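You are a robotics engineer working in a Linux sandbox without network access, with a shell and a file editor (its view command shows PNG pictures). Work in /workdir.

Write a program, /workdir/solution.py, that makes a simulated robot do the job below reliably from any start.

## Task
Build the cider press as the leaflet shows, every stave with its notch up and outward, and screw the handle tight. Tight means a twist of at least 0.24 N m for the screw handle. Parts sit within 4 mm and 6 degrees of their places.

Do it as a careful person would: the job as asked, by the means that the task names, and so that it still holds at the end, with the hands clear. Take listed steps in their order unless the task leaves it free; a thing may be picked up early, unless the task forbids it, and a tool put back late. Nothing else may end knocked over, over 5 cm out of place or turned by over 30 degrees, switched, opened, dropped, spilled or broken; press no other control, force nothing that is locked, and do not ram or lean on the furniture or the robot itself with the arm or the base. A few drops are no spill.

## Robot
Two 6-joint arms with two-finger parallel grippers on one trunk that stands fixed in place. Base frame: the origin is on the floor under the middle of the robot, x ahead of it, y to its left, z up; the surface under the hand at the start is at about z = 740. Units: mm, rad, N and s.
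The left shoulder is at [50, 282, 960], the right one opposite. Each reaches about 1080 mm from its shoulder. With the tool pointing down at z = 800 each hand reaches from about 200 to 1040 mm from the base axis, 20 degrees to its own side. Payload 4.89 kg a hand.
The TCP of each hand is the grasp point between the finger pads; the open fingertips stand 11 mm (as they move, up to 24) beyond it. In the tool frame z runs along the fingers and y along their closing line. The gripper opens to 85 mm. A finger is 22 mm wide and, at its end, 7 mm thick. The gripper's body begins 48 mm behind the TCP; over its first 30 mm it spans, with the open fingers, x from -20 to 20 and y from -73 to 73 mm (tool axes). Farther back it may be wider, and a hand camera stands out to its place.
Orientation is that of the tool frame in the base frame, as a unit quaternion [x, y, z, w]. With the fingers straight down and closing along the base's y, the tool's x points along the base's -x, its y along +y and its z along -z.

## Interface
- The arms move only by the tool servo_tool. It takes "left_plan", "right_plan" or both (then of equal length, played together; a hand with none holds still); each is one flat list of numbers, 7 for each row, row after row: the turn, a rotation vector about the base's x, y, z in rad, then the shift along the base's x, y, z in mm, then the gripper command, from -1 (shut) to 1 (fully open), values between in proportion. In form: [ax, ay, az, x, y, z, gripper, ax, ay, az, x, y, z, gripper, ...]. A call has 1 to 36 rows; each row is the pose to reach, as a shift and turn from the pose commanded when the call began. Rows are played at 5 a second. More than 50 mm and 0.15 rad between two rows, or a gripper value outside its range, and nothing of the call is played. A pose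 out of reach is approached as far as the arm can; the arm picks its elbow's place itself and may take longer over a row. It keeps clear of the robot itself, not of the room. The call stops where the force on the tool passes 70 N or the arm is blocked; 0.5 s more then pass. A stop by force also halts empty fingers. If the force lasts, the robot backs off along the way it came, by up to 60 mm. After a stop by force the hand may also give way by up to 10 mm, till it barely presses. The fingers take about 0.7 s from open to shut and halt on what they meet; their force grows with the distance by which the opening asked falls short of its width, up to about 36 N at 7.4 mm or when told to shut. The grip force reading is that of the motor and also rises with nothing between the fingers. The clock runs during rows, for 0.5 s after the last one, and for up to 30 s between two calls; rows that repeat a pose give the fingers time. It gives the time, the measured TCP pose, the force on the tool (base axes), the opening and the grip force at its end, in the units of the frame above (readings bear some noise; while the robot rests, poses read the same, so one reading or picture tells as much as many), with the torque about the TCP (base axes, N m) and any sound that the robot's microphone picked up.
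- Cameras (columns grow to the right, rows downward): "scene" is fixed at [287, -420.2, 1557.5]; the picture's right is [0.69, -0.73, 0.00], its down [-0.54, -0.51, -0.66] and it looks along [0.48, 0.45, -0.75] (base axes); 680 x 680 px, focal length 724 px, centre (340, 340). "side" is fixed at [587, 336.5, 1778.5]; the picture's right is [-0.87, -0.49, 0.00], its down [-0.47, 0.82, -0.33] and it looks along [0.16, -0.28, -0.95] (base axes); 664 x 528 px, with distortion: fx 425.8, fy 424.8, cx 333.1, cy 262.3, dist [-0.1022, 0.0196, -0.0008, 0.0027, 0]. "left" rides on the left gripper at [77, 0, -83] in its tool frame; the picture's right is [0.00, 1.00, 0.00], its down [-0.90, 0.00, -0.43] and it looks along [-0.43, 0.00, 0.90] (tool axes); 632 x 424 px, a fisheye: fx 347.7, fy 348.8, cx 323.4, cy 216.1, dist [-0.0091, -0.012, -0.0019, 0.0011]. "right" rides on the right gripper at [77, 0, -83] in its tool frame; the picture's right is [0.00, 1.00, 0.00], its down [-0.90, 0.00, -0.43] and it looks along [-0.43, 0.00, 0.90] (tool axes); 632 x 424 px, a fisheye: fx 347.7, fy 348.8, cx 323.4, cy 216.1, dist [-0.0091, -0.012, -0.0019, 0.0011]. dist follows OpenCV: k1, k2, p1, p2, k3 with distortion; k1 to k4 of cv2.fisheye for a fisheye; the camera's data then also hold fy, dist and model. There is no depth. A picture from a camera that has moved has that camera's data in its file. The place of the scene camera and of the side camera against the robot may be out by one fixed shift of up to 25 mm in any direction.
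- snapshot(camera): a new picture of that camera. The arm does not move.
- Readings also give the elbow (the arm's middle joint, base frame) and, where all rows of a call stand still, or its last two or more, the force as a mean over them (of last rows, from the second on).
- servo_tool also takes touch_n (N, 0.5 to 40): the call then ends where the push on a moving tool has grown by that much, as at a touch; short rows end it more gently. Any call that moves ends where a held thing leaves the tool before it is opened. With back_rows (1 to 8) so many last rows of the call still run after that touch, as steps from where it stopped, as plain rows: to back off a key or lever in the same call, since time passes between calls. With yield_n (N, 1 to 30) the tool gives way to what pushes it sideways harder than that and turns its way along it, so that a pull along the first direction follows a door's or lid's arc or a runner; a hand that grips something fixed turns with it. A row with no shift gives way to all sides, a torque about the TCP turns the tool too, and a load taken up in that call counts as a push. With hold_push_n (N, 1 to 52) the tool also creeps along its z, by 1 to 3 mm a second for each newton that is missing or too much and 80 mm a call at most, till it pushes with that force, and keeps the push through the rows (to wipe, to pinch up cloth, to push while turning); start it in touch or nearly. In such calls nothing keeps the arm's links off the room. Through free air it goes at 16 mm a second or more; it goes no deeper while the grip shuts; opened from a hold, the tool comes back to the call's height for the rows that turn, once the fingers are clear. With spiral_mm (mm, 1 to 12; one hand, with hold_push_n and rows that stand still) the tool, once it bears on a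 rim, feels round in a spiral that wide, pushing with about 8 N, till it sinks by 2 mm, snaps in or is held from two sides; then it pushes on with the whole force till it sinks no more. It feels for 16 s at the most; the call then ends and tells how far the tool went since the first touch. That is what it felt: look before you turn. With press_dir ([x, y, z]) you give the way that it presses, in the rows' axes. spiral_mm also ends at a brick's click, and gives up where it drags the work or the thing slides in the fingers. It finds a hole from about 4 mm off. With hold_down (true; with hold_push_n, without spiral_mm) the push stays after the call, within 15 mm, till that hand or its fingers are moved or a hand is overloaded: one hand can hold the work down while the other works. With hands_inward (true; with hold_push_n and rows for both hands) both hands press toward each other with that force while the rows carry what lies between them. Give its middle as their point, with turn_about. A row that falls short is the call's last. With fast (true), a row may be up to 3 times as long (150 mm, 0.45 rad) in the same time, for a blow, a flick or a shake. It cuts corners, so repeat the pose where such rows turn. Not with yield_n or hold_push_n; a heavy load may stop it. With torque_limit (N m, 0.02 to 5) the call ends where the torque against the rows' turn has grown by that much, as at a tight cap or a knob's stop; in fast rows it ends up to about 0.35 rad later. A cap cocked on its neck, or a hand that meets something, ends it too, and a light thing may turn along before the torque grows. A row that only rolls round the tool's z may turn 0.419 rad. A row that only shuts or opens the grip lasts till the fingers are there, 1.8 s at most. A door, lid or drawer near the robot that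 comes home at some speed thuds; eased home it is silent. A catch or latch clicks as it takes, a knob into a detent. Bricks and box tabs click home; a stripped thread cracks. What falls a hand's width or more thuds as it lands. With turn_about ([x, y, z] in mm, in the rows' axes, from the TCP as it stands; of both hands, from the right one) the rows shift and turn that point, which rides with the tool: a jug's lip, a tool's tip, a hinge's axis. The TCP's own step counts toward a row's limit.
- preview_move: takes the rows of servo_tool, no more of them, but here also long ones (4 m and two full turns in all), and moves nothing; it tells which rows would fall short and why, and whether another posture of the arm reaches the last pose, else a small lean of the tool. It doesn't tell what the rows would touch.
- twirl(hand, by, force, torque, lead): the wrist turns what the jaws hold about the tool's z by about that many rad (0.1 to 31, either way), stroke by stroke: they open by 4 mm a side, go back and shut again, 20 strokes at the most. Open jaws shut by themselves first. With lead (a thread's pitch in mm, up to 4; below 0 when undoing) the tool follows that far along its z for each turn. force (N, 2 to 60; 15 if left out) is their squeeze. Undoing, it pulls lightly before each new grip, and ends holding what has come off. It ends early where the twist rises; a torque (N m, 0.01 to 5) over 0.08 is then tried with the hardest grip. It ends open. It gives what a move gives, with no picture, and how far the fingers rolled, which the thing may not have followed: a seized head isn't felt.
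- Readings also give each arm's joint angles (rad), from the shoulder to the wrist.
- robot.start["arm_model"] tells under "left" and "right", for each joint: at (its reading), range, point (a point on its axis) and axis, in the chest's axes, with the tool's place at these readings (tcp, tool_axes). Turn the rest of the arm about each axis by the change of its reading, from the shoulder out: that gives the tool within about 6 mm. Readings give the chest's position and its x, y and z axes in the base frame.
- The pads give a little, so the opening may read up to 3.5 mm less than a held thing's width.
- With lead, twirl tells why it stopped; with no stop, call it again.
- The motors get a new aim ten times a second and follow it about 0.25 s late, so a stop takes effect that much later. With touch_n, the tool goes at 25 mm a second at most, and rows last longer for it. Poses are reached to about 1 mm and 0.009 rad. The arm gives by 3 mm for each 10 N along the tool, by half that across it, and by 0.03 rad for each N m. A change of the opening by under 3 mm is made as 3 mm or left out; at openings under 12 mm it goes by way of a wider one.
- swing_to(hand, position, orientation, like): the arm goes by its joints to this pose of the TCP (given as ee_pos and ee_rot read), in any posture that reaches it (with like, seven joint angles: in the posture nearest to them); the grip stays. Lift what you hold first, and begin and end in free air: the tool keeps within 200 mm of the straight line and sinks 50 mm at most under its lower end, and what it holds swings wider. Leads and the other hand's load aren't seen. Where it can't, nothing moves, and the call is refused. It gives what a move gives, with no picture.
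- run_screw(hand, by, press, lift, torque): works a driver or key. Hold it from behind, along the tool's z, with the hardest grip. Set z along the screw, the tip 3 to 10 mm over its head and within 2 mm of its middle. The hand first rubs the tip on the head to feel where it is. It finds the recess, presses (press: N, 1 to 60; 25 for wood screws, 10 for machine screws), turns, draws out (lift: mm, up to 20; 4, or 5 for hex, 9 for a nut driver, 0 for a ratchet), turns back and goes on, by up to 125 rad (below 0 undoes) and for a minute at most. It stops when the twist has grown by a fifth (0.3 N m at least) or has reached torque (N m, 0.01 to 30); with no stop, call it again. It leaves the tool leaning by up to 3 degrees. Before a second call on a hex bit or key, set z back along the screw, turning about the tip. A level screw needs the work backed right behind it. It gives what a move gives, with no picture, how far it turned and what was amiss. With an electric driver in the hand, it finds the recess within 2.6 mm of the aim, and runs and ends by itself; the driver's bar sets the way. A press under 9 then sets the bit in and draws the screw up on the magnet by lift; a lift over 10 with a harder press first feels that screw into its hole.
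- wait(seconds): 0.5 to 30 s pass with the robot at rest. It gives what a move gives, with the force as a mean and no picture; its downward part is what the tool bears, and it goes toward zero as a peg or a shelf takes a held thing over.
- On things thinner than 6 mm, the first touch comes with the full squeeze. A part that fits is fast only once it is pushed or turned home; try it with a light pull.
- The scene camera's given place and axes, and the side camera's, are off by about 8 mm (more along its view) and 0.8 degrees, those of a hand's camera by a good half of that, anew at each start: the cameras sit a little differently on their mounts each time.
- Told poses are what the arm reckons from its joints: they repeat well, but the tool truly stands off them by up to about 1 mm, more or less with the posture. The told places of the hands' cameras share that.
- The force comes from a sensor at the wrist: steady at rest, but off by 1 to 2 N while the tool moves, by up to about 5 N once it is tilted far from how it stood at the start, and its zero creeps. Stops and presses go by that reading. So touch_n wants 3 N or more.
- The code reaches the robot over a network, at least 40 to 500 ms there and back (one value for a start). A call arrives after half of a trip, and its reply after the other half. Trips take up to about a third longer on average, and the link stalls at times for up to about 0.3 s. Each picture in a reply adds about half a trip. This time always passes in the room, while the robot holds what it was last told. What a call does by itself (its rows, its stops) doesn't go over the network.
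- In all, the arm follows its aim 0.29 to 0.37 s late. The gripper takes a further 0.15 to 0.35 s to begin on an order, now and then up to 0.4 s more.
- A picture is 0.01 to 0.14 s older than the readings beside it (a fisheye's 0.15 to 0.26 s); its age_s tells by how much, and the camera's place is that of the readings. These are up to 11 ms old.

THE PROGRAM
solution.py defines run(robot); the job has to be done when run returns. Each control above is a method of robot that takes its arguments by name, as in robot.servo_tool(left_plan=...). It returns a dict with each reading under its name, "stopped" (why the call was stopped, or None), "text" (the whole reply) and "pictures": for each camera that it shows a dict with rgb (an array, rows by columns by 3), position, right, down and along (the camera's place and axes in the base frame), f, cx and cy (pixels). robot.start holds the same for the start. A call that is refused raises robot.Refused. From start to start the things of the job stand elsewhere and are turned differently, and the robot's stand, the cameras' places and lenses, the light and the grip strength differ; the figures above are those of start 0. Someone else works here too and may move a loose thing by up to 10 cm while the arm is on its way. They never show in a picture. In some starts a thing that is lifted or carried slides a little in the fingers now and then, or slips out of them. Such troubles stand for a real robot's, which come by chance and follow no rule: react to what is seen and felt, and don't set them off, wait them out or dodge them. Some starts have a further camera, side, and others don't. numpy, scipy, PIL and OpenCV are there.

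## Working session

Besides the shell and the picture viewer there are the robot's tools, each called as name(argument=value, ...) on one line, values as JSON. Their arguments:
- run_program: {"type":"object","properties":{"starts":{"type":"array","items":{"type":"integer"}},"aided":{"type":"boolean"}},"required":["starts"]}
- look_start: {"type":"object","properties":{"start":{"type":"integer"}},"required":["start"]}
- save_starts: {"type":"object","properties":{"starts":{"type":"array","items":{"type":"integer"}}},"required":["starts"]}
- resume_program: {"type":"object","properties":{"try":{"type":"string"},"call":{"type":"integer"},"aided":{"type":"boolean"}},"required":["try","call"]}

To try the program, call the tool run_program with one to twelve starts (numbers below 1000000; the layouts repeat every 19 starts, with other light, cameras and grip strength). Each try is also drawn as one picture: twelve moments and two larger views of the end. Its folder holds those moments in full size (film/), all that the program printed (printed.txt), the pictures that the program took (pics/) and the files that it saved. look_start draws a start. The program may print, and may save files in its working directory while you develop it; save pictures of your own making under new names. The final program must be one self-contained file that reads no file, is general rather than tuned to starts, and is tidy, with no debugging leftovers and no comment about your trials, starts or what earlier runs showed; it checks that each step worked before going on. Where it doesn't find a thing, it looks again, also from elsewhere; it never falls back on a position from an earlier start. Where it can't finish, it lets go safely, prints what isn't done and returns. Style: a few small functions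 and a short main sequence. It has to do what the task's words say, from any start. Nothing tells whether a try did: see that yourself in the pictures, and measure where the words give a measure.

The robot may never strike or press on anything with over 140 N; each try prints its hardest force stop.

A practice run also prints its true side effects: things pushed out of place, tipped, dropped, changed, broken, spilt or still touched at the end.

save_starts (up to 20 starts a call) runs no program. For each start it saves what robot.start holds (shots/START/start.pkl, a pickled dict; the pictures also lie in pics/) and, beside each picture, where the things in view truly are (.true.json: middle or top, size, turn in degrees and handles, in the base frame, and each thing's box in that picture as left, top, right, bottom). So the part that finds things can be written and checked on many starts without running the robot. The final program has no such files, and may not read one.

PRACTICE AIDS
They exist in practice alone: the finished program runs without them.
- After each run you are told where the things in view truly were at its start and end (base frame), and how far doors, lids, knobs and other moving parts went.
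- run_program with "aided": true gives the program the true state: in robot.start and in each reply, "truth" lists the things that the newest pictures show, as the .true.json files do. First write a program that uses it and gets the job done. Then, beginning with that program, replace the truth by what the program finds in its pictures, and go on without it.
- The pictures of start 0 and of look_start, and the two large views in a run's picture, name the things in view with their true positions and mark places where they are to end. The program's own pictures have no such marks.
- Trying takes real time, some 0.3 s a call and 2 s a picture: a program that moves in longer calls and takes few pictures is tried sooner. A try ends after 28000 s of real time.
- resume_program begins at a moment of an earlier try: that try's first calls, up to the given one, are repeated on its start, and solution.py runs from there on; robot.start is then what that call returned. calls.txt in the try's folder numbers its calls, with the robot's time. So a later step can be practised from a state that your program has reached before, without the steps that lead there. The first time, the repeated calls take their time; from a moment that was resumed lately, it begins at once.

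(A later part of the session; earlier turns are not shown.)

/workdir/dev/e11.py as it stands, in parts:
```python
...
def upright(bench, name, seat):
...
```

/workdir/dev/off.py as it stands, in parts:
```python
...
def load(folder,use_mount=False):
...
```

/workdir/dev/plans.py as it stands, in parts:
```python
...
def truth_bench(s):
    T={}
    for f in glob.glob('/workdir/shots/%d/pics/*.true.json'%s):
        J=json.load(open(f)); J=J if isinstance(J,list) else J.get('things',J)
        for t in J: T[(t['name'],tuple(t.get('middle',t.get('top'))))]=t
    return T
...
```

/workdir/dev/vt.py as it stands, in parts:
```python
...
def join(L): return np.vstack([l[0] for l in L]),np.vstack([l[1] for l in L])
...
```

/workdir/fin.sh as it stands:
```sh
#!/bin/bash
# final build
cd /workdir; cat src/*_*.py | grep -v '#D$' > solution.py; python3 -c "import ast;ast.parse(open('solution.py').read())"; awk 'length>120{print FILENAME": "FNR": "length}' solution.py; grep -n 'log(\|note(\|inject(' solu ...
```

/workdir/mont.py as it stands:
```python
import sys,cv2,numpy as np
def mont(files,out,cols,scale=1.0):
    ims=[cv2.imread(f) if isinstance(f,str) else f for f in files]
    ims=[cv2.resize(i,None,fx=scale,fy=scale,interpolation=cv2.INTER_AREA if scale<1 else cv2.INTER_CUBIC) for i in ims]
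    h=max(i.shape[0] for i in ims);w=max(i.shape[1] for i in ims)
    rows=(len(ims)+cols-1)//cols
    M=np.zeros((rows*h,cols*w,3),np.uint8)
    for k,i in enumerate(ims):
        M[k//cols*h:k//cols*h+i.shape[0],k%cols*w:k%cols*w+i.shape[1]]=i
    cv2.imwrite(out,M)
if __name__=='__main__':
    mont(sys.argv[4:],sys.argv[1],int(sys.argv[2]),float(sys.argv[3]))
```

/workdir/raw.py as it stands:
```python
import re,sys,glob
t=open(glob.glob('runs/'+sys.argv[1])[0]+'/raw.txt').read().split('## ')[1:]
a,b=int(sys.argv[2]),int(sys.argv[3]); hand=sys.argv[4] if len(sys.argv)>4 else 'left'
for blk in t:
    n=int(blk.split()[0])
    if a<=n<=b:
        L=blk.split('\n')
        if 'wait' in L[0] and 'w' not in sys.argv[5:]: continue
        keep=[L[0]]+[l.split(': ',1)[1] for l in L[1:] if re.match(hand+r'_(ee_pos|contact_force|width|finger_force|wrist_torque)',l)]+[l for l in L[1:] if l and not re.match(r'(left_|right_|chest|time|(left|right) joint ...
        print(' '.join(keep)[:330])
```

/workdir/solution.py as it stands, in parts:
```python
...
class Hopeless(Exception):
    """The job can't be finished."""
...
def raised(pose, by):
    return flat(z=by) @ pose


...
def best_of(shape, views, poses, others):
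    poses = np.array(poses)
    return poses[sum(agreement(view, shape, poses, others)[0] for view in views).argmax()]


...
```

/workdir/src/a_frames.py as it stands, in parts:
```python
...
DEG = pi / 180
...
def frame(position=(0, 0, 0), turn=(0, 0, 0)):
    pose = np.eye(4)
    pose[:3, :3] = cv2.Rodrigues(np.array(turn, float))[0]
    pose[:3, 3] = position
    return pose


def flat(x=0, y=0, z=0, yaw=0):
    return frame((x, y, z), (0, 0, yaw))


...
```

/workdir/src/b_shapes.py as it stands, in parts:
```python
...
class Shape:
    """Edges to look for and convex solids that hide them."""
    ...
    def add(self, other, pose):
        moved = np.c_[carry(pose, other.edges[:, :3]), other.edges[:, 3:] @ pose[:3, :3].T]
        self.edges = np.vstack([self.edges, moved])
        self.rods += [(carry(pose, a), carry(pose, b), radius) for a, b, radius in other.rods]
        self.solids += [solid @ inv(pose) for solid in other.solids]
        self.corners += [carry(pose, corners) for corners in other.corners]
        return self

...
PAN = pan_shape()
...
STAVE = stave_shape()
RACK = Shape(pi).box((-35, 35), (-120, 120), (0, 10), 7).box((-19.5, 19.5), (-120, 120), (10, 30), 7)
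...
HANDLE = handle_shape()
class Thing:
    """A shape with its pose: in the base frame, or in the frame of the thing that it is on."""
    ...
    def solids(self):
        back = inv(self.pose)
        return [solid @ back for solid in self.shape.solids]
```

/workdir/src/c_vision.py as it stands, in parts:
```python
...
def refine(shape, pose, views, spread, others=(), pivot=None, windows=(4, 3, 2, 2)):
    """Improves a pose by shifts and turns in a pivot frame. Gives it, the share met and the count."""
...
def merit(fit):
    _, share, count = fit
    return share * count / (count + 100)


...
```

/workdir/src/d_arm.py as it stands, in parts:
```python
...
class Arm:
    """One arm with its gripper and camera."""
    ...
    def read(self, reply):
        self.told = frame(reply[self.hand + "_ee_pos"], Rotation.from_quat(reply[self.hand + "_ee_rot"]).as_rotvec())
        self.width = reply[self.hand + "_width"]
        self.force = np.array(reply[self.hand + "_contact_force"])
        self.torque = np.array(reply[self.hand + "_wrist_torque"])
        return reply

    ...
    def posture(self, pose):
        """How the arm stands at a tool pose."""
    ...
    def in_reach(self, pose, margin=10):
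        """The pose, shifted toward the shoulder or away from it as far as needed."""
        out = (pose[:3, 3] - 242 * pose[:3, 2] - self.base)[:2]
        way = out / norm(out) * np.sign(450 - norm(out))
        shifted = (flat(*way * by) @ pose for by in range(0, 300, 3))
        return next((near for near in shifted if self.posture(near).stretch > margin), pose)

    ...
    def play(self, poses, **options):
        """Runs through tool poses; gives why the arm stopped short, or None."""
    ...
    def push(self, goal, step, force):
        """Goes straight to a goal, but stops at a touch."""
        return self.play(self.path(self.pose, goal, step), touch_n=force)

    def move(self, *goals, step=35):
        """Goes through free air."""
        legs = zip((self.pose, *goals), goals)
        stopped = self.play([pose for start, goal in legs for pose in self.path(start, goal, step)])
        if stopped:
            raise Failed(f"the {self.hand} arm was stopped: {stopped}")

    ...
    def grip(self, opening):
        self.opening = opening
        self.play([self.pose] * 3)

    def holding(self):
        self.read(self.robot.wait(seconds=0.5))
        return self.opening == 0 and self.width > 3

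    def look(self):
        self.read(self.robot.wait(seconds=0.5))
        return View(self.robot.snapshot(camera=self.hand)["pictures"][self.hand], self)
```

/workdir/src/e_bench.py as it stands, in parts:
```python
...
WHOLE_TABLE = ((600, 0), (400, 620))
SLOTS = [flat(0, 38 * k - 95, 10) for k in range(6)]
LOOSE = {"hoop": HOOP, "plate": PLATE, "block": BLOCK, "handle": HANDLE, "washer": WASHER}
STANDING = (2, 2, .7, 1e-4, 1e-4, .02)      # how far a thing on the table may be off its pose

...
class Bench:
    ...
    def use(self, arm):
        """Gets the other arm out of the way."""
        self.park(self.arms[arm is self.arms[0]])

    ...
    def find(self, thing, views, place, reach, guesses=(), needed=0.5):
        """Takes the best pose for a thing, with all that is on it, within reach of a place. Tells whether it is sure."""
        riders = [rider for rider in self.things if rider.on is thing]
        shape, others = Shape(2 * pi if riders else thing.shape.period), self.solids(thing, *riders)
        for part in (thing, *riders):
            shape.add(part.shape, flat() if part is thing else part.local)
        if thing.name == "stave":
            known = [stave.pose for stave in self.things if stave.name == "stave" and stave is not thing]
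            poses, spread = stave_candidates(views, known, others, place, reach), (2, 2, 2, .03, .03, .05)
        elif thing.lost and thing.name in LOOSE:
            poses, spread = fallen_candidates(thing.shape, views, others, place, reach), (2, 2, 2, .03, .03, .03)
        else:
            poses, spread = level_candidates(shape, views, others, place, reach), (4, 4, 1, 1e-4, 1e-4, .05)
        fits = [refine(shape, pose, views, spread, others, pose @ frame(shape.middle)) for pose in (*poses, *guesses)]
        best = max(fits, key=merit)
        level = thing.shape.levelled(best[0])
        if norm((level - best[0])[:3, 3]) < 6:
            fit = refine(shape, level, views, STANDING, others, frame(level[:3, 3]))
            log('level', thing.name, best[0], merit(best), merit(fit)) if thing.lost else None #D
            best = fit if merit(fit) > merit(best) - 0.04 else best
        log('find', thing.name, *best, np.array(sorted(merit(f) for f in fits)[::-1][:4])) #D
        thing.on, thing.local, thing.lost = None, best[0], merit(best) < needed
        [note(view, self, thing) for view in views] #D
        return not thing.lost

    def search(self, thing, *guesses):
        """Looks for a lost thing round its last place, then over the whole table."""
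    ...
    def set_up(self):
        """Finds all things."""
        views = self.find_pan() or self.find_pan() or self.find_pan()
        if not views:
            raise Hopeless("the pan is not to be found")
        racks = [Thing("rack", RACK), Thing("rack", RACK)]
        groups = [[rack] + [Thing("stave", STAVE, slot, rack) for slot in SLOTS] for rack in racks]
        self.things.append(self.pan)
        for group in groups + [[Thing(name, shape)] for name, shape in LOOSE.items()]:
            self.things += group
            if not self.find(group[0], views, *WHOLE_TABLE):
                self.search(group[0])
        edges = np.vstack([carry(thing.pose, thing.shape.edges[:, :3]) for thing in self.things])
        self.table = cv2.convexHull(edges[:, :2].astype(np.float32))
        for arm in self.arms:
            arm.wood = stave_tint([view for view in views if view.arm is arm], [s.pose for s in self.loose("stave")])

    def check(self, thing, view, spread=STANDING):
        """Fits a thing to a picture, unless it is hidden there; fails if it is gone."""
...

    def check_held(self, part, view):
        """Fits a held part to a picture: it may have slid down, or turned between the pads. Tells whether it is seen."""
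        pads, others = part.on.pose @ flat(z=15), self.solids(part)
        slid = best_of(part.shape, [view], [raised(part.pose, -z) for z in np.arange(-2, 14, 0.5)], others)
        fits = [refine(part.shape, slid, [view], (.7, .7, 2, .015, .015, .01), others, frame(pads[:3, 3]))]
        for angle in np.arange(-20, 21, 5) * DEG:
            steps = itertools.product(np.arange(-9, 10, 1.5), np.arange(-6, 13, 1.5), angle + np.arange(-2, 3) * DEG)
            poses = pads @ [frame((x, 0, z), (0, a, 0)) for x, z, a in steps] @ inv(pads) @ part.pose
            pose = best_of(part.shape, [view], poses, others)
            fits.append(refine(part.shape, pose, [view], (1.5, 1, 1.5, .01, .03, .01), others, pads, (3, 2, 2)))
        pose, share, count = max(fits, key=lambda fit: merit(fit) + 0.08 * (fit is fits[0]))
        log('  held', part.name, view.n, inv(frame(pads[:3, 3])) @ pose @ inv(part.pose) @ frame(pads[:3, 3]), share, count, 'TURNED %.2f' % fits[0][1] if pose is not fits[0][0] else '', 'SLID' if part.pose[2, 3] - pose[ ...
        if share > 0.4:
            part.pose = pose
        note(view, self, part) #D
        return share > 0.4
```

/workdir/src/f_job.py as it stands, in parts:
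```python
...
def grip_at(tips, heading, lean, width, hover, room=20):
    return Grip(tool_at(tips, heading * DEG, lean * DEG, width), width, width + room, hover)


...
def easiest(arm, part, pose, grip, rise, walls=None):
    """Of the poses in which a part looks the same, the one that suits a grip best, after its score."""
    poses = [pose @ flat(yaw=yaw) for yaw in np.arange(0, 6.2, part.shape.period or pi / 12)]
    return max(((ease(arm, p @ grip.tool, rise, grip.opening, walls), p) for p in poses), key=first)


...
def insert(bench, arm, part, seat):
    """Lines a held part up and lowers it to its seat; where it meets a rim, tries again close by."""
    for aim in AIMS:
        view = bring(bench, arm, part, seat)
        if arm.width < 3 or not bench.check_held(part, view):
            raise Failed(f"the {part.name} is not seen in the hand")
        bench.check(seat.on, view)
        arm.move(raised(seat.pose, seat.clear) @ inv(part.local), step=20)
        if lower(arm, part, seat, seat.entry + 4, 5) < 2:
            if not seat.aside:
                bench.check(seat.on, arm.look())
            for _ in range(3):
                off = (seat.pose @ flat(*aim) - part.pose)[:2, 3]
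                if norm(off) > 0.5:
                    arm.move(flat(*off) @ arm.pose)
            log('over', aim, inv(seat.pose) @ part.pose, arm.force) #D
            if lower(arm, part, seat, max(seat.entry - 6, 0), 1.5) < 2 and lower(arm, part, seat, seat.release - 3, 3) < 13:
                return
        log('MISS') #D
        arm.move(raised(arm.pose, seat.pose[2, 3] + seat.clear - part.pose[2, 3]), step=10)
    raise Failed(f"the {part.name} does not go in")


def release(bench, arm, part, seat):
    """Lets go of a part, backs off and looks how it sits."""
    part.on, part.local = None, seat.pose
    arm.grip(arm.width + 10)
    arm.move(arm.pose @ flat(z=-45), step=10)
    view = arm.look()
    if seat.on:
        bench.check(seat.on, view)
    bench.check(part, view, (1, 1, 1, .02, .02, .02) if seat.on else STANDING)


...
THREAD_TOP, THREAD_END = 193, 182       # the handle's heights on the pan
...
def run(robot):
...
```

View /workdir/v/a.png

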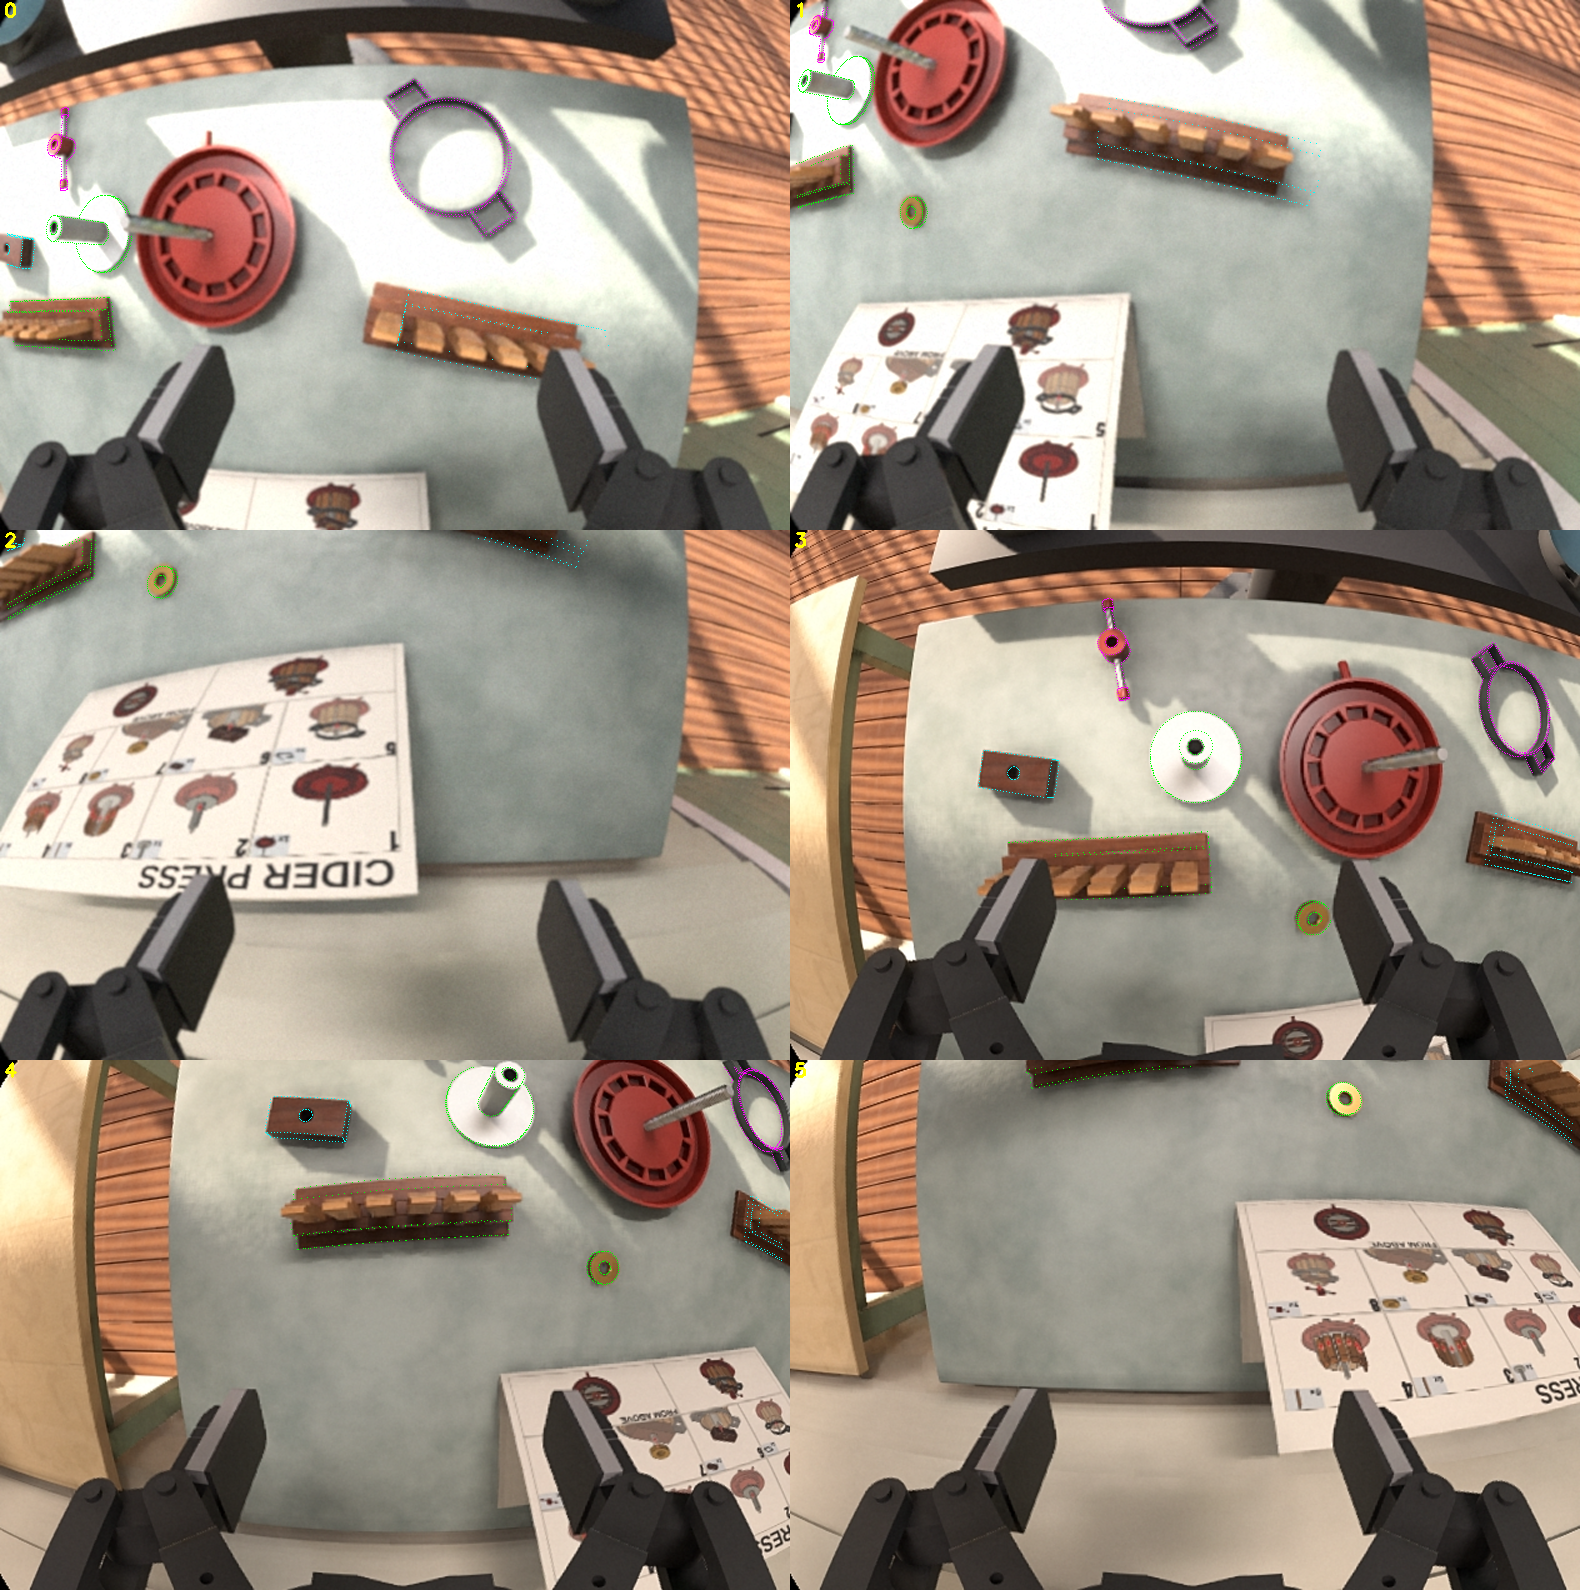

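```bash
cd /workdir; cat > dev/rk.py <<'E'
exec(open('/workdir/dev/off.py').read())
import multiprocessing as mp
def log(*a): pass
def note(*a): pass
def one(run):
    try: V,arms=load(run,True); N=pickle.load(open(run+'/notes.pkl','rb'))
    except Exception as e: return None
    if len(V)<14 or 'told' not in V[0].entry or not N or N[0][0]!=0: return None
    pan=Thing('pan',PAN,dict(N[0][3])['pan']); s=run[-12:]
    shape=Shape(2*pi).add(RACK,flat())
    for sl in SLOTS: shape.add(STAVE,sl)
    for p in [x[2] for x in N if x[0]==0 and x[1]=='rack']:
        s+=' |'
        for k in (-1,0,1):
            for fl in (0,pi):
                q=p@flat(0,38*k,0,fl)
                f=refine(shape,q,V[:6],(4,4,1,1e-4,1e-4,.05),pan.solids(),q@frame(shape.middle)); s+=' %.2f'%merit(f)
            s+=','
    return s
if __name__=='__main__':
    with mp.Pool(2) as p:
        for r in p.imap(one,sorted(glob.glob('/workdir/runs/01[89]*')+glob.glob('/workdir/runs/026*'))):
            if r: print(r,flush=True)
E
python3 dev/rk.py
```

```text
/018_start33 | 0.59 0.47, 0.66 0.55, 0.53 0.44, | 0.47 0.41, 0.53 0.48, 0.47 0.40,
/018_start38 | 0.67 0.54, 0.78 0.65, 0.65 0.54, | 0.68 0.60, 0.77 0.67, 0.65 0.57,
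/019_start47 | 0.67 0.55, 0.74 0.60, 0.63 0.52, | 0.60 0.54, 0.69 0.63, 0.54 0.48,
/019_start48 | 0.49 0.39, 0.66 0.54, 0.50 0.42, | 0.54 0.45, 0.61 0.51, 0.54 0.46,
/019_start50 | 0.58 0.50, 0.63 0.54, 0.51 0.44, | 0.45 0.43, 0.53 0.50, 0.48 0.43,
/019_start57 | 0.71 0.62, 0.81 0.69, 0.70 0.59, | 0.67 0.53, 0.81 0.65, 0.67 0.55,
026_start114 | 0.74 0.62, 0.83 0.69, 0.71 0.59, | 0.67 0.55, 0.83 0.68, 0.68 0.57,
026_start116 | 0.66 0.53, 0.78 0.63, 0.65 0.52, | 0.65 0.54, 0.78 0.64, 0.66 0.55,
026_start117 | 0.53 0.47, 0.66 0.56, 0.53 0.46, | 0.50 0.44, 0.58 0.49, 0.51 0.45,
026_start118 | 0.70 0.54, 0.78 0.61, 0.66 0.52, | 0.62 0.46, 0.78 0.60, 0.61 0.50,
026_start119 | 0.48 0.42, 0.59 0.51, 0.52 0.43, | 0.45 0.38, 0.50 0.43, 0.54 0.43,
026_start123 | 0.72 0.59, 0.79 0.64, 0.67 0.55, | 0.63 0.53, 0.75 0.64, 0.61 0.52,
```

```bash
cd /workdir; cat > dev/zs.py <<'E'
import pickle,glob,sys,re,numpy as np
for d in sorted(glob.glob('/workdir/runs/%s*'%sys.argv[1])):
    N=pickle.load(open(d+'/notes.pkl','rb')); L=open(d+'/log.txt').read().split('\n')
    held={}
    for l in L:
        m=re.match(r'\d+:\s+held (\w+) (\d+) \[(\S+) (\S+) (\S+)\|',l)
        if m: held[int(m[2])]=float(m[5])
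    out=[]; last=None
    for n,name,pose,rest in N:
        if n in held and name=='stave' and last is not None: out.append('%.1f/%.1f'%(last-750,held[n])); last=None
        elif name=='stave' and abs(pose[2,3]-750)<6: last=pose[2,3]
    pz=[p[2,3]-740 for n,name,p,r in N if name=='pan']
    print(d[-8:],' '.join(out),'| pan %.1f..%.1f'%(min(pz),max(pz)) if pz else '')
E
python3 dev/zs.py 026; python3 dev/zs.py 019
```

```text
start114 0.1/-3.7 0.9/-0.3 -0.5/0.1 -0.2/-2.4 -0.5/0.7 -1.1/-2.8 -1.5/-7.0 -0.3/-0.0 -0.4/0.6 -0.3/0.0 -0.4/-0.2 -1.0/0.7 | pan -0.3..0.9
start116 -0.1/0.2 -0.3/0.4 -0.3/0.4 -0.6/0.3 -0.4/0.5 0.0/-0.2 -0.9/0.9 -1.0/-2.5 -0.7/0.6 -1.2/0.8 -0.7/0.3 -0.5/0.3 | pan -0.4..0.6
start117 0.1/-0.1 -0.3/-2.9 -0.4/-1.6 -0.7/-2.8 -0.7/0.4 -1.5/0.2 -0.3/-5.1 -0.1/0.1 0.2/-0.0 -0.2/0.7 -0.1/0.3 -0.3/0.8 | pan -0.2..1.0
start118 -0.1/-0.1 -0.7/-0.4 -1.1/-0.4 0.0/-0.1 -1.4/-5.7 -1.5/1.0 -0.4/0.0 -1.2/-1.1 -0.3/-0.4 -1.1/0.9 -0.5/0.3 -0.8/-0.2 | pan -0.4..0.5
start119 0.6/0.4 1.0/-0.1 0.7/-3.0 0.1/0.0 1.1/-3.9 0.1/0.7 -0.2/0.1 0.4/-1.9 -0.3/0.6 -0.8/0.5 -1.2/0.5 -0.9/-7.9 | pan -0.9..1.1
start123 0.2/0.2 0.4/-0.5 0.1/-0.6 -0.1/0.6 -0.4/0.7 -0.5/0.7 -0.6/0.2 -1.3/0.5 -1.5/0.5 -1.6/0.7 0.1/0.4 -0.2/0.2 | pan -0.7..0.8
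_start47 -0.1/-0.1 0.8/-0.7 0.7/-0.7 -0.7/-1.6 -1.2/-2.3 -0.1/-0.1 -0.1/-0.0 -1.0/0.2 -0.9/0.4 -0.5/0.0 -0.0/-0.3 -0.5/0.1 | pan -0.7..0.5
_start48 0.6/0.1 -0.1/0.3 -0.5/0.0 -0.8/0.6 -0.9/0.9 -0.2/0.3 -0.0/0.1 -0.1/0.3 -0.4/0.7 -0.9/0.6 -0.2/0.5 -0.1/0.5 | pan -0.4..0.8
_start50 0.6/-0.2 0.4/0.0 1.5/-0.9 0.3/0.1 -0.6/0.5 0.3/0.6 0.7/0.3 -0.8/0.1 -0.5/1.2 -0.4/0.5 0.1/0.2 0.5/0.3 | pan -0.0..1.1
_start57 0.4/0.2 1.1/-0.6 0.3/0.2 -0.1/0.0 -0.1/0.2 -0.7/0.3 -2.0/1.2 -0.1/0.0 -0.1/-3.6 -3.2/0.3 -4.6/1.6 -4.4/0.2 -0.3/0.2 -0.1/-1.6 | pan -0.0..1.1
```

```bash
cd /workdir; tail -32 runs/026_start114/log.txt | cut -c1-150; python3 raw.py 026_start114 460 468 right | cut -c1-260
```

```text
452: lower 11.78 (0.10 0.90 -3.30) (-0.11 -0.05 -0.04)
455: over (0, 0) [0.0 -0.3 11.9|-0.2 0.2 0.0] (-0.10 0.90 -3.20)
456: lower -0.12 (-1.00 1.60 -3.90) (-0.20 -0.09 -0.06)
457: lower -0.12 (-0.70 1.30 2.10) (-0.19 0.01 -0.04)
461:   see pan 94 [-0.1 0.1 -0.1|0.0 -0.0 -0.0] 0.89 95
461:   see handle 94 [0.2 -0.4 -0.2|-0.3 0.1 0.1] 0.70 208
461: sits handle [0.3 -0.5 -0.1|-0.3 0.1 0.1]
463: round [2.9 5.2 -0.7|-0.0 -0.1 -0.2] (-0.20 0.70 -0.10)
466: handle [-0.0 0.0 192.0|0.0 0.0 0.0]
466:   see handle 95 [0.1 -0.7 0.8|0.4 0.1 -0.1] 0.77 198
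469: handle [-0.0 0.0 192.0|0.0 0.0 0.0]
469:   see handle 96 [0.1 -0.5 0.7|0.3 0.1 -0.0] 0.74 199
471: round [1.6 2.7 0.4|0.1 0.1 -0.3] (-0.40 0.70 -0.40)
474: handle [-0.0 0.0 192.0|-0.0 0.0 1.1]
474:   see handle 97 [-0.0 -0.4 0.7|0.5 0.1 -0.6] 0.78 205
477: handle [-0.0 0.0 192.0|-0.0 0.0 1.1]
477:   see handle 98 [-0.0 -0.6 0.7|0.5 0.2 -0.6] 0.79 205
479: round [-0.1 -0.2 0.7|-0.1 -0.4 0.0] (-0.30 0.60 -0.40)
482: twirl [765.6 99.9 967.4|-92.9 -153.9 -0.2]
485: handle [-0.0 0.0 182.0|0.0 0.0 154.7]
485:   see handle 99 [-0.9 0.1 -0.2|-0.3 -0.1 0.8] 0.72 186
487: round [0.6 -0.0 -0.2|0.0 0.1 -0.1] (-0.70 1.20 -0.60)
495: twist 0.11
499: twist 0.08
503: twist 0.10
507: twist 0.03
511: twist -0.05
515: twist -0.11
519: twist 0.21
523: twist 0.44
527: handle [-0.0 -0.0 180.0|0.0 0.0 152.4]
527:   see handle 100 [-0.5 0.3 1.3|0.3 -0.1 1.5] 0.84 153
462 servo_tool {} [755.6, 92.8, 998.7] [-0.5, 1.0, -0.3] [-0.16, -0.07, 0.01] 48.4 0.1
463 servo_tool {'touch_n': 6} [761.1, 96.9, 979.5] [-0.2, 0.7, -0.1] [-0.11, -0.04, 0.02] 48.4 0.1
464 servo_tool {} [749.4, 87.5, 1018.1] [0.0, 1.0, -0.5] [-0.15, -0.01, -0.01] 48.4 0.0
467 servo_tool {} [749.4, 87.5, 1019.0] [-0.3, 1.0, -0.8] [-0.14, -0.04, -0.01] 48.4 0.1
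```

```bash
cd /workdir; cat dev/plans.py; grep "== handle" runs/026*/log.txt | cut -c1-150; ls shots | head -30
```

```text
"""offline: plan all 17 steps for the 19 layouts from truth; print the worst scores"""
exec(open('/workdir/dev/off.py').read())
import json
def log(*a): pass
def bench_of(run):
    N=pickle.load(open(run+'/notes.pkl','rb')); n=[x for x in N if x[1]=='washer'][0]; T=n[3]+[(n[1],n[2])]
    if len(T)!=20 or n[0]>30: return None
    b=Bench.__new__(Bench); b.arms=[]
    for h,s in (('left',1),('right',-1)):
        A=Arm.__new__(Arm); A.hand=h; A.side=s; A.base=np.array([60,420*s,960.]); b.arms.append(A)
    SH=dict(LOOSE,pan=PAN,rack=RACK,stave=STAVE); b.things=[Thing(a,SH[a],p) for a,p in T]; b.pan=b.things[0]
    for t in b.things:
        if t.name=='rack': r=t
        if t.name=='stave': t.put_on(r)
    b.table=cv2.convexHull(np.vstack([carry(t.pose,t.shape.edges[:,:3]) for t in b.things])[:,:2].astype(np.float32))
    return b
def truth_bench(s):
    T={}
    for f in glob.glob('/workdir/shots/%d/pics/*.true.json'%s):
        J=json.load(open(f)); J=J if isinstance(J,list) else J.get('things',J)
        for t in J: T[(t['name'],tuple(t.get('middle',t.get('top'))))]=t
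    return T
def plan_all(b):
    pan=b.pan; sockets=[Seat(pan,flat(yaw=k*pi/6)@flat(60.5,0,24),16,125) for k in range(12)]
    steps=[("plate",[Seat(pan,flat(z=40),160,175)]),*[("stave",sockets[k:]) for k in range(12)],("hoop",[Seat(pan,flat(z=116),20,100)]),("block",[Seat(pan,flat(z=144),56,70)]),("washer",[Seat(pan,flat(z=172),28,45)]),("handle",[Seat(pan,flat(z=193),7,24)])]
    s=''
    for name,seats in steps:
        part,way=plan(b,b.loose(name),seats); s+=' %s%.0f%s'%(way.arm.hand[0],way.score,'' if way.goal is not None else 'D')
        part.on=pan; part.local=seats[0].local
    return s
if __name__=='__main__':
    seen=set()
    for run in sorted(glob.glob('/workdir/runs/0*start*'),reverse=True):
        k=int(run.split('start')[1])%19
        if k in seen: continue
        try: b=bench_of(run)
        except Exception as e: b=None
        if b: seen.add(k); print('%2d'%k,plan_all(b),'spots',len(b.free_spots(None)),flush=True)
    print(sorted(set(range(19))-seen))
runs/026_start114/log.txt:438: == handle 11 right 56.88 direct [608.6 -257.0 740.4|0.0 0.0 -9.9] [-0.0 -4.9 41.6|-116.4 116.4 20.5]
runs/026_start116/log.txt:490: == handle 11 right 63.43 direct [443.0 -371.5 739.3|0.0 0.0 -97.4] [-0.0 -0.0 43.0|-127.3 127.3 0.0]
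runs/026_start117/log.txt:462: == handle 11 right 55.13 direct [355.5 -300.3 738.4|-0.0 -0.0 -106.0] [-4.9 0.0 41.6|0.0 160.0 0.0]
runs/026_start118/log.txt:513: == handle 11 right 61.97 direct [381.3 -249.0 740.5|-0.0 -0.0 12.3] [-0.0 0.0 43.0|0.0 180.0 0.0]
runs/026_start119/log.txt:667: == handle 11 right 13.13 direct [281.0 -294.5 740.5|-0.0 0.0 -168.5] [-0.0 -4.9 41.6|-116.4 116.4 20.5]
runs/026_start123/log.txt:434: == handle 11 left 38.60 direct [588.5 -158.1 738.6|-0.0 0.0 -73.0] [-4.9 0.0 41.6|0.0 160.0 0.0]
0
1
10
11
12
13
14
15
16
17
18
2
3
4
5
6
7
8
9
```

```bash
cd /workdir; git status 2>/dev/null | head -3; grep -n "STANDING\|1e-4" src/*.py | cut -c1-170; sed -n '/^THREAD_TOP/,/^def run/p' src/f_job.py; python3 - <<'E'
exec(open('/workdir/dev/plans.py').read().replace("__main__","x"))
for s in range(19):
    T=truth_bench(s); p=[t for (n,_),t in T.items() if 'pan' in n][0]
    m=np.array(p['middle']); 
    out=[]
    for h,sd in (('left',1),('right',-1)):
        A=Arm.__new__(Arm); A.hand=h; A.side=sd; A.base=np.array([60,420*sd,960.])
        out.append(A)
    print(s,m,[k for k in p if k not in('middle','name')] if s==0 else '')
E
python3 - <<'E'
import pickle
s=pickle.load(open('/workdir/shots/0/start.pkl','rb')); print(s['arm_model']['left']['point'][0], s['chest position'])
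E
```

```text
src/e_bench.py:9:STANDING = (2, 2, .7, 1e-4, 1e-4, .02)      # how far a thing on the table may be off its pose
src/e_bench.py:22:    pose, spread = flat(*pose[:3, 3], yaw), np.array([3, 3, 6, .01, .01, .01, 10, 10, 1.5, 1e-4, 1e-4, .02])
src/e_bench.py:119:            poses, spread = level_candidates(shape, views, others, place, reach), (4, 4, 1, 1e-4, 1e-4, .05)
src/e_bench.py:124:            fit = refine(shape, level, views, STANDING, others, frame(level[:3, 3]))
src/e_bench.py:146:        self.pan.pose = max(turned, key=lambda pose: merit(refine(SPOUT, pose, views, [1e-4] * 6, windows=(2,))))
src/e_bench.py:147:        log('spout', np.array([merit(refine(SPOUT, pose, views, [1e-4] * 6, windows=(2,))) for pose in turned])) #D
src/e_bench.py:187:    def check(self, thing, view, spread=STANDING):
src/f_job.py:151:        bench.check(part, view, (1, 1, 1, 1e-4, 1e-4, .005) if part.on else STANDING)
src/f_job.py:227:    bench.check(part, view, (1, 1, 1, .02, .02, .02) if seat.on else STANDING)
THREAD_TOP, THREAD_END = 193, 182       # the handle's heights on the pan
TIGHT = 0.38                            # N m, well over the 0.24 asked for


def twist(arm):
    """The steady twist on the wrist about the upright."""
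    return np.mean([arm.read(arm.robot.wait(seconds=0.5))[arm.hand + "_wrist_torque"][2] for _ in range(3)])


def sight_handle(bench, arm, handle):
    """Finds how far the handle has turned and sunk on the spindle."""
    arm.move(raised(arm.pose, bench.pan.pose[2, 3] + handle.local[2, 3] + 85 - arm.pose[2, 3]), step=10)
    view = arm.look()
    poses = [flat(z=z, yaw=yaw) for z in np.arange(THREAD_END - 2, THREAD_TOP + 2) for yaw in np.arange(0, pi, 0.02)]
    handle.pose = best_of(HANDLE, [view], bench.pan.pose @ poses, bench.solids(handle))
    log('handle', handle.local) #D
    bench.check(handle, view, (.5, .5, 1, .01, .01, .03))


def reach_round(arm, handle, height, heading):
    """Brings the open fingers down beside the handle's hub."""
    grip = grip_at((0, 0, height), heading, 0, 32, 0)
    tool = easiest(arm, handle, handle.pose, grip, 0)[1] @ grip.tool
    arm.opening = 48
    arm.move(arm.in_reach(raised(tool, 42 - height)))
    arm.push(tool, 3, 6)
    log('round', inv(tool) @ arm.pose, arm.force) #D
    return norm(tool[:3, 3] - arm.pose[:3, 3]) < 3


def spin_down(arm):
    """Twirls the handle by its hub till the twist rises."""
    for _ in range(3):
        if arm.read(arm.robot.twirl(hand=arm.hand, by=20, force=20, torque=0.3, lead=1.75))["stopped"]:
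            break
    log('twirl', arm.pose) #D


def turn_tight(arm):
    """Turns by small steps, with the fingers against the handle's bar, till the wrist feels enough twist."""
    rest = twist(arm)
    arm.grip(0)
    for _ in range(30):
        arm.play([arm.pose @ flat(yaw=0.015), arm.pose @ flat(yaw=0.03)])
        felt = twist(arm) - rest
        log('twist', felt) #D
        if felt > TIGHT:
            break
    arm.grip(48)
    return felt > TIGHT


def tighten(bench):
    """Spins the handle down the thread by its hub, then turns it tight by its bar."""
    handle = next(thing for thing in bench.things if thing.name == "handle")
    arm = min(bench.arms, key=lambda arm: norm(arm.pose[:2, 3] - handle.pose[:2, 3]))
    for _ in range(8):
        try:
            if reach_round(arm, handle, 22, 0):
                spin_down(arm)
            sight_handle(bench, arm, handle)
            tight = handle.local[2, 3] < THREAD_END + 3 and reach_round(arm, handle, 8, -30) and turn_tight(arm)
            sight_handle(bench, arm, handle)
            if tight:
                return
        except Failed as trouble:
            print(trouble)
            log('TROUBLE', trouble) #D
    raise Hopeless("the handle does not get tight")


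# ---------------------------------------------------------------- the job

def run(robot):
[60.0, 420.0, 0.0] [0.2, 0.0, 959.9]Traceback (most recent call last):
  File "<stdin>", line 3, in <module>
  File "<string>", line 21, in truth_bench
TypeError: 'NoneType' object is not iterable
```

```bash
cd /workdir; python3 - <<'E'
exec(open('/workdir/dev/off.py').read())
import json
for s in range(19):
    f=[f for f in glob.glob('/workdir/shots/%d/pics/*.true.json'%s)]
    P=None
    for g in f:
        J=json.load(open(g))
        def walk(x):
            if isinstance(x,dict):
                if 'pan' in str(x.get('name',x.get('what',''))): yield x
                for v in x.values(): yield from walk(v)
            elif isinstance(x,list):
                for v in x: yield from walk(v)
        for x in walk(J): P=x
    if s==0: print(P)
    m=np.array(P['middle']); t=[v for k,v in P.items() if 'turn' in k][0]*DEG
    c=m[:2]+12.5*np.array([-np.sin(t),np.cos(t)])
    o=[]
    for h,sd in (('left',1),('right',-1)):
        A=Arm.__new__(Arm); A.hand=h; A.side=sd; A.base=np.array([60,420*sd,960.])
        th=Thing('handle',HANDLE)
        g=grip_at((0,0,22),0,0,32,0)
        o.append('%s %.0f..%.0f st %.0f'%(h,*np.percentile([easiest(A,th,flat(*c,933,y),g,45)[0] for y in np.arange(0,pi,.3)],(0,100)),A.posture(flat(*c,933)@g.tool).stretch))
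    print(s,c.round(),o)
E
```

```text
{'name': 'cider press pan', 'centre': [752.0, 99.0, 840.0], 'size': [202.0, 227.0, 200.0], 'yaw': -85.0, 'tilt': 0, 'foot_top_z': [740.0, 940.0], 'box': [130, 179, 285, 343]}Traceback (most recent call last):
  File "<stdin>", line 16, in <module>
KeyError: 'middle'
```

```bash
cd /workdir; cat > dev/reachpan.py <<'E'
exec(open('/workdir/dev/off.py').read())
import json
def walk(x):
    if isinstance(x,dict):
        if 'pan' in str(x.get('name','')): yield x
        for v in x.values(): yield from walk(v)
    elif isinstance(x,list):
        for v in x: yield from walk(v)
for s in range(19):
    P=[x for g in glob.glob('/workdir/shots/%d/pics/*.true.json'%s) for x in walk(json.load(open(g)))][0]
    m=np.array(P['centre']); t=P['yaw']*DEG
    c=m[:2]+12.5*np.array([-np.sin(t),np.cos(t)])
    o=[]
    for h,sd in (('left',1),('right',-1)):
        A=Arm.__new__(Arm); A.hand=h; A.side=sd; A.base=np.array([60,420*sd,960.])
        th=Thing('handle',HANDLE); g=grip_at((0,0,22),0,0,32,0)
        o.append('%s %.0f..%.0f st %.0f'%(h,*np.percentile([easiest(A,th,flat(*c,933,y),g,45)[0] for y in np.arange(0,pi,.3)],(0,100)),A.posture(flat(*c,933)@g.tool).stretch))
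    print(s,c.round(),o)
E
python3 dev/reachpan.py; grep -A12 "sits handle" runs/026_start123/log.txt | head -8
```

```text
0 [764. 100.] ['left 56..60 st 106', 'right -153..-149 st 9']
1 [487. 182.] ['left 56..60 st 234', 'right 55..60 st 139']
2 [464. -38.] ['left 55..60 st 258', 'right 55..60 st 301']
3 [545.  54.] ['left 55..60 st 260', 'right 55..60 st 195']
4 [445. 100.] ['left 55..60 st 246', 'right 56..60 st 224']
5 [419. -10.] ['left 55..60 st 302', 'right 56..60 st 290']
6 [628.  42.] ['left 55..60 st 192', 'right 55..60 st 145']
7 [540.  89.] ['left 55..60 st 282', 'right 56..60 st 175']
8 [550.  39.] ['left 56..60 st 248', 'right 55..60 st 201']
9 [828.  76.] ['left 12..16 st 41', 'right -516..-512 st -28']
10 [380. 136.] ['left 55..60 st 173', 'right 55..60 st 229']
11 [688.  96.] ['left 56..60 st 169', 'right 40..44 st 69']
12 [479.  57.] ['left 56..60 st 299', 'right 56..60 st 235']
13 [605.  55.] ['left 55..60 st 215', 'right 55..60 st 153']
14 [592.  80.] ['left 55..60 st 238', 'right 55..60 st 146']
15 [720.  11.] ['left 55..60 st 103', 'right 56..60 st 91']
16 [534.  31.] ['left 56..60 st 255', 'right 55..60 st 217']
17 [468. 130.] ['left 55..60 st 246', 'right 56..60 st 189']
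18 [569. 130.] ['left 56..60 st 279', 'right 56..60 st 128']
455: sits handle [0.1 -0.1 0.1|-0.2 -0.1 0.9]
457: round [-0.1 0.3 0.1|0.1 0.3 -0.2] (-0.60 -0.50 -0.10)
460: twirl [827.7 75.4 967.4|-20.1 178.5 0.5]
463: handle [0.0 0.0 182.0|0.0 0.0 153.6]
463:   see handle 95 [-0.1 0.0 0.1|0.1 0.1 -0.4] 0.71 158
465: round [0.1 -0.2 -0.2|0.4 -0.1 -0.6] (-0.80 -0.20 0.40)
473: twist 0.12
477: twist 0.11
```

```bash
cd /workdir; python3 - <<'E'
def sub(f,a,b):
    s=open(f).read(); assert s.count(a)==1,(f,a,s.count(a)); open(f,'w').write(s.replace(a,b))
E_='src/e_bench.py'; F='src/f_job.py'
sub(E_,'STANDING = (2, 2, .7, 1e-4, 1e-4, .02)      # how far a thing on the table may be off its pose',
 'STANDING = (2, 2, 0, 0, 0, .02)     # how far a thing on the table may be off its pose')
sub(E_,'10, 10, 1.5, 1e-4, 1e-4, .02])','10, 10, 1.5, 0, 0, .02])')
sub(E_,'(4, 4, 1, 1e-4, 1e-4, .05)','(4, 4, 1, 0, 0, .05)')
s=open(E_).read().replace('[1e-4] * 6','[0] * 6'); open(E_,'w').write(s)
sub(E_,'''SLOTS = [flat(0, 38 * k - 95, 10) for k in range(6)]
''','''SLOTS = [flat(0, 38 * k - 95, 10) for k in range(6)]
RACK_LOOKALIKES = [flat(y=y, yaw=yaw) for y in (-38, 0, 38) for yaw in (0, pi)]
''')
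sub(E_,'''        fits = [refine(shape, pose, views, spread, others, pose @ frame(shape.middle)) for pose in (*poses, *guesses)]
        best = max(fits, key=merit)
''','''
        def best_fit(poses):
            fits = [refine(shape, pose, views, spread, others, pose @ frame(shape.middle)) for pose in poses]
            log('  fits', thing.name, np.array(sorted(map(merit, fits))[::-1][:4])) #D
            return max(fits, key=merit)

        best = best_fit([*poses, *guesses])
        if thing.name == "rack":
            best = best_fit(best[0] @ RACK_LOOKALIKES)
''')
sub(E_,"log('find', thing.name, *best, np.array(sorted(merit(f) for f in fits)[::-1][:4])) #D","log('find', thing.name, *best, merit(best)) #D")
sub(E_,'''            if not self.find(group[0], views, *WHOLE_TABLE):
                self.search(group[0])
''','''            if not self.find(group[0], views, *WHOLE_TABLE) or group[0] in racks:       # notches show from close by
                self.search(group[0])
''')
sub(E_,'''    def check_held(self, part, view):''','''    def check_pan(self, view):
        self.check(self.pan, view, (2, 2, .7, 0, 0, .02))

    def check_held(self, part, view):''')
sub(F,'(1, 1, 1, 1e-4, 1e-4, .005)','(1, 1, 0, 0, 0, .005)')
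sub(F,'''        bench.check(seat.on, view)
        arm.move(raised(seat.pose, seat.clear)''','''        bench.check_pan(view)
        arm.move(raised(seat.pose, seat.clear)''')
sub(F,'bench.check(seat.on, arm.look())','bench.check_pan(arm.look())')
sub(F,'''    if seat.on:
        bench.check(seat.on, view)''','''    if seat.on:
        bench.check_pan(view)''')
s=open(F).read()
a=s.index('THREAD_TOP, THREAD_END'); b=s.index('# ---------------------------------------------------------------- the job')
s=s[:a]+'''THREAD_TOP, THREAD_END = 193, 182       # the handle's heights on the pan
TIGHT = 0.38                            # N m, well over the 0.24 asked for
BY_HUB = grip_at((0, 0, 22), 0, 0, 32, 20, 16)
BY_BAR = grip_at((0, 0, 8), -30, 0, 32, 34, 16)


def twist(arm):
    """The steady twist on the wrist about the upright."""
    return np.mean([arm.wait().torque[2] for _ in range(3)])


def sight_handle(bench, arm, handle):
    """Finds how far the handle has turned and sunk on the spindle."""
    arm.move(raised(arm.pose, handle.pose[2, 3] + 85 - arm.pose[2, 3]), step=10)
    view = arm.look()
    poses = [flat(z=z, yaw=yaw) for z in np.arange(THREAD_END - 2, THREAD_TOP + 2) for yaw in np.arange(0, pi, 0.02)]
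    handle.pose = best_of(HANDLE, [view], bench.pan.pose @ poses, bench.solids(handle))
    log('handle', handle.local) #D
    bench.check(handle, view, (.5, .5, 1, 0, 0, .03))


def hover(arm, handle, grip):
    """Brings the open fingers just over the handle. Gives the tool's pose for the grip."""
    tool = easiest(arm, handle, handle.pose, grip, 0)[1] @ grip.tool
    arm.opening = grip.opening
    arm.move(arm.in_reach(raised(tool, grip.hover)))
    return tool


def reach_round(arm, handle, grip):
    """Brings the open fingers down beside the handle's hub. Tells whether they got there."""
    tool = hover(arm, handle, grip)
    arm.push(tool, 3, 6)
    log('round', inv(tool) @ arm.pose, arm.force) #D
    return norm(tool[:3, 3] - arm.pose[:3, 3]) < 3


def spin_down(arm):
    """Twirls the handle by its hub till the twist rises."""
    for _ in range(3):
        if arm.read(arm.robot.twirl(hand=arm.hand, by=20, force=20, torque=0.3, lead=1.75))["stopped"]:
            break
    log('twirl', arm.pose) #D


def turn_tight(arm):
    """Turns by small steps, with the fingers against the handle's bar. Tells whether the wrist felt enough twist."""
    rest = twist(arm)
    arm.grip(0)
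    try:
        for _ in range(30):
            arm.play([arm.pose @ flat(yaw=0.015), arm.pose @ flat(yaw=0.03)])
            felt = twist(arm) - rest
            log('twist', felt) #D
            if felt > TIGHT:
                return True
        return False
    finally:
        arm.grip(BY_BAR.opening)


def tighten(bench):
    """Spins the handle down the thread by its hub, then turns it tight by its bar."""
    handle = next(thing for thing in bench.things if thing.name == "handle")
    arm = max(bench.arms, key=lambda arm: min(30, easiest(arm, handle, handle.pose, BY_HUB, 45)[0])
              - norm(arm.pose[:2, 3] - handle.pose[:2, 3]) / 100)
    bench.use(arm)
    hover(arm, handle, BY_HUB)
    for _ in range(8):
        try:
            sight_handle(bench, arm, handle)
            if reach_round(arm, handle, BY_HUB):
                spin_down(arm)
            sight_handle(bench, arm, handle)
            if handle.local[2, 3] < THREAD_END + 3 and reach_round(arm, handle, BY_BAR) and turn_tight(arm):
                return sight_handle(bench, arm, handle)
        except Failed as trouble:
            print(trouble)
            log('TROUBLE', trouble) #D
    raise Hopeless("the handle does not get tight")


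'''+s[b:]
open(F,'w').write(s)
D='src/d_arm.py'
sub(D,'''    def holding(self):
        self.read(self.robot.wait(seconds=0.5))
        return self.opening == 0 and self.width > 3

    def look(self):
        self.read(self.robot.wait(seconds=0.5))
''','''    def wait(self):
        """Takes fresh readings at rest."""
        self.read(self.robot.wait(seconds=0.5))
        return self

    def holding(self):
        return self.opening == 0 and self.wait().width > 3

    def look(self):
        self.wait()
''')
E
./fin.sh; python3 - <<'E'
for i,l in enumerate(open('/workdir/solution.py'),1):
    if len(l)>121: print(i,l.rstrip())
E
```

```text
solution.py: 145: 122
solution.py: 249: 126
solution.py: 483: 130
solution.py: 536: 121
solution.py: 560: 122
solution.py: 631: 122
solution.py: 643: 130
solution.py: 665: 129
solution.py: 703: 122
solution.py: 715: 123
solution.py: 791: 121
solution.py: 886: 121
solution.py: 1103: 124
514:    return -np.diff(np.log(colours + 8), axis=-1)
1270 solution.py
145         return self.rod((0, 0, zs[0]), (0, 0, zs[1]), radius).circle(radius, zs[0]).circle(radius, zs[1]).drum(radius, zs)
249 BLOCK = Shape(pi).box((-45, 45), (-22, 22), (0, 28)).circle(7.5, 28).circle(7.5, 0).falls(tilt(x=90), tilt(y=-90), tilt(y=90))
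483     return itertools.islice((pose for pose in poses if not others or distances(pose[None, :3, 3] + (0, 0, 5), others) > 0), count)
536     """Yields poses for a stave, standing or fallen: first it is to cover the patches of its tint, then to meet edges."""
560                 yield settle(STAVE, views, others, pose @ frame(turn=flip) @ flat(z=-56), np.geomspace(2.5, 0.5, 6), spin)
631         shares = [0.3, *np.arange(count) + 1, count + 0.7, count + 1] if count > 3 and step > 10 else np.arange(count) + 1
643             rows = [[*turn, *pose[:3, 3] - self.pose[:3, 3], self.opening / 42.5 - 1] for turn, pose in zip(turns[:count], poses)]
665         self.move(*[self.in_reach(raised(pose, height - pose[2, 3])) for pose in (self.pose, goal) if pose[2, 3] < height], goal)
703     singles = [refine(PAN, next(candidates(PAN, [view], pose[:3, 3], (25, 25), 1.5)), [view], (3, 3, 6, .01, .01, .02))[0]
715         return np.r_[x, np.ravel([view.lens(carry(relative(x * spread, view), marks)) for view in views]) - np.ravel(seen)]
791         """Takes the best pose for a thing, with all that is on it, within reach of a place. Tells whether it is sure."""
886         """Fits a held part to a picture: it may have slid down, or turned between the pads. Tells whether it is seen."""
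1103             if lower(arm, part, seat, max(seat.entry - 6, 0), 1.5) < 2 and lower(arm, part, seat, seat.release - 3, 3) < 13:
```

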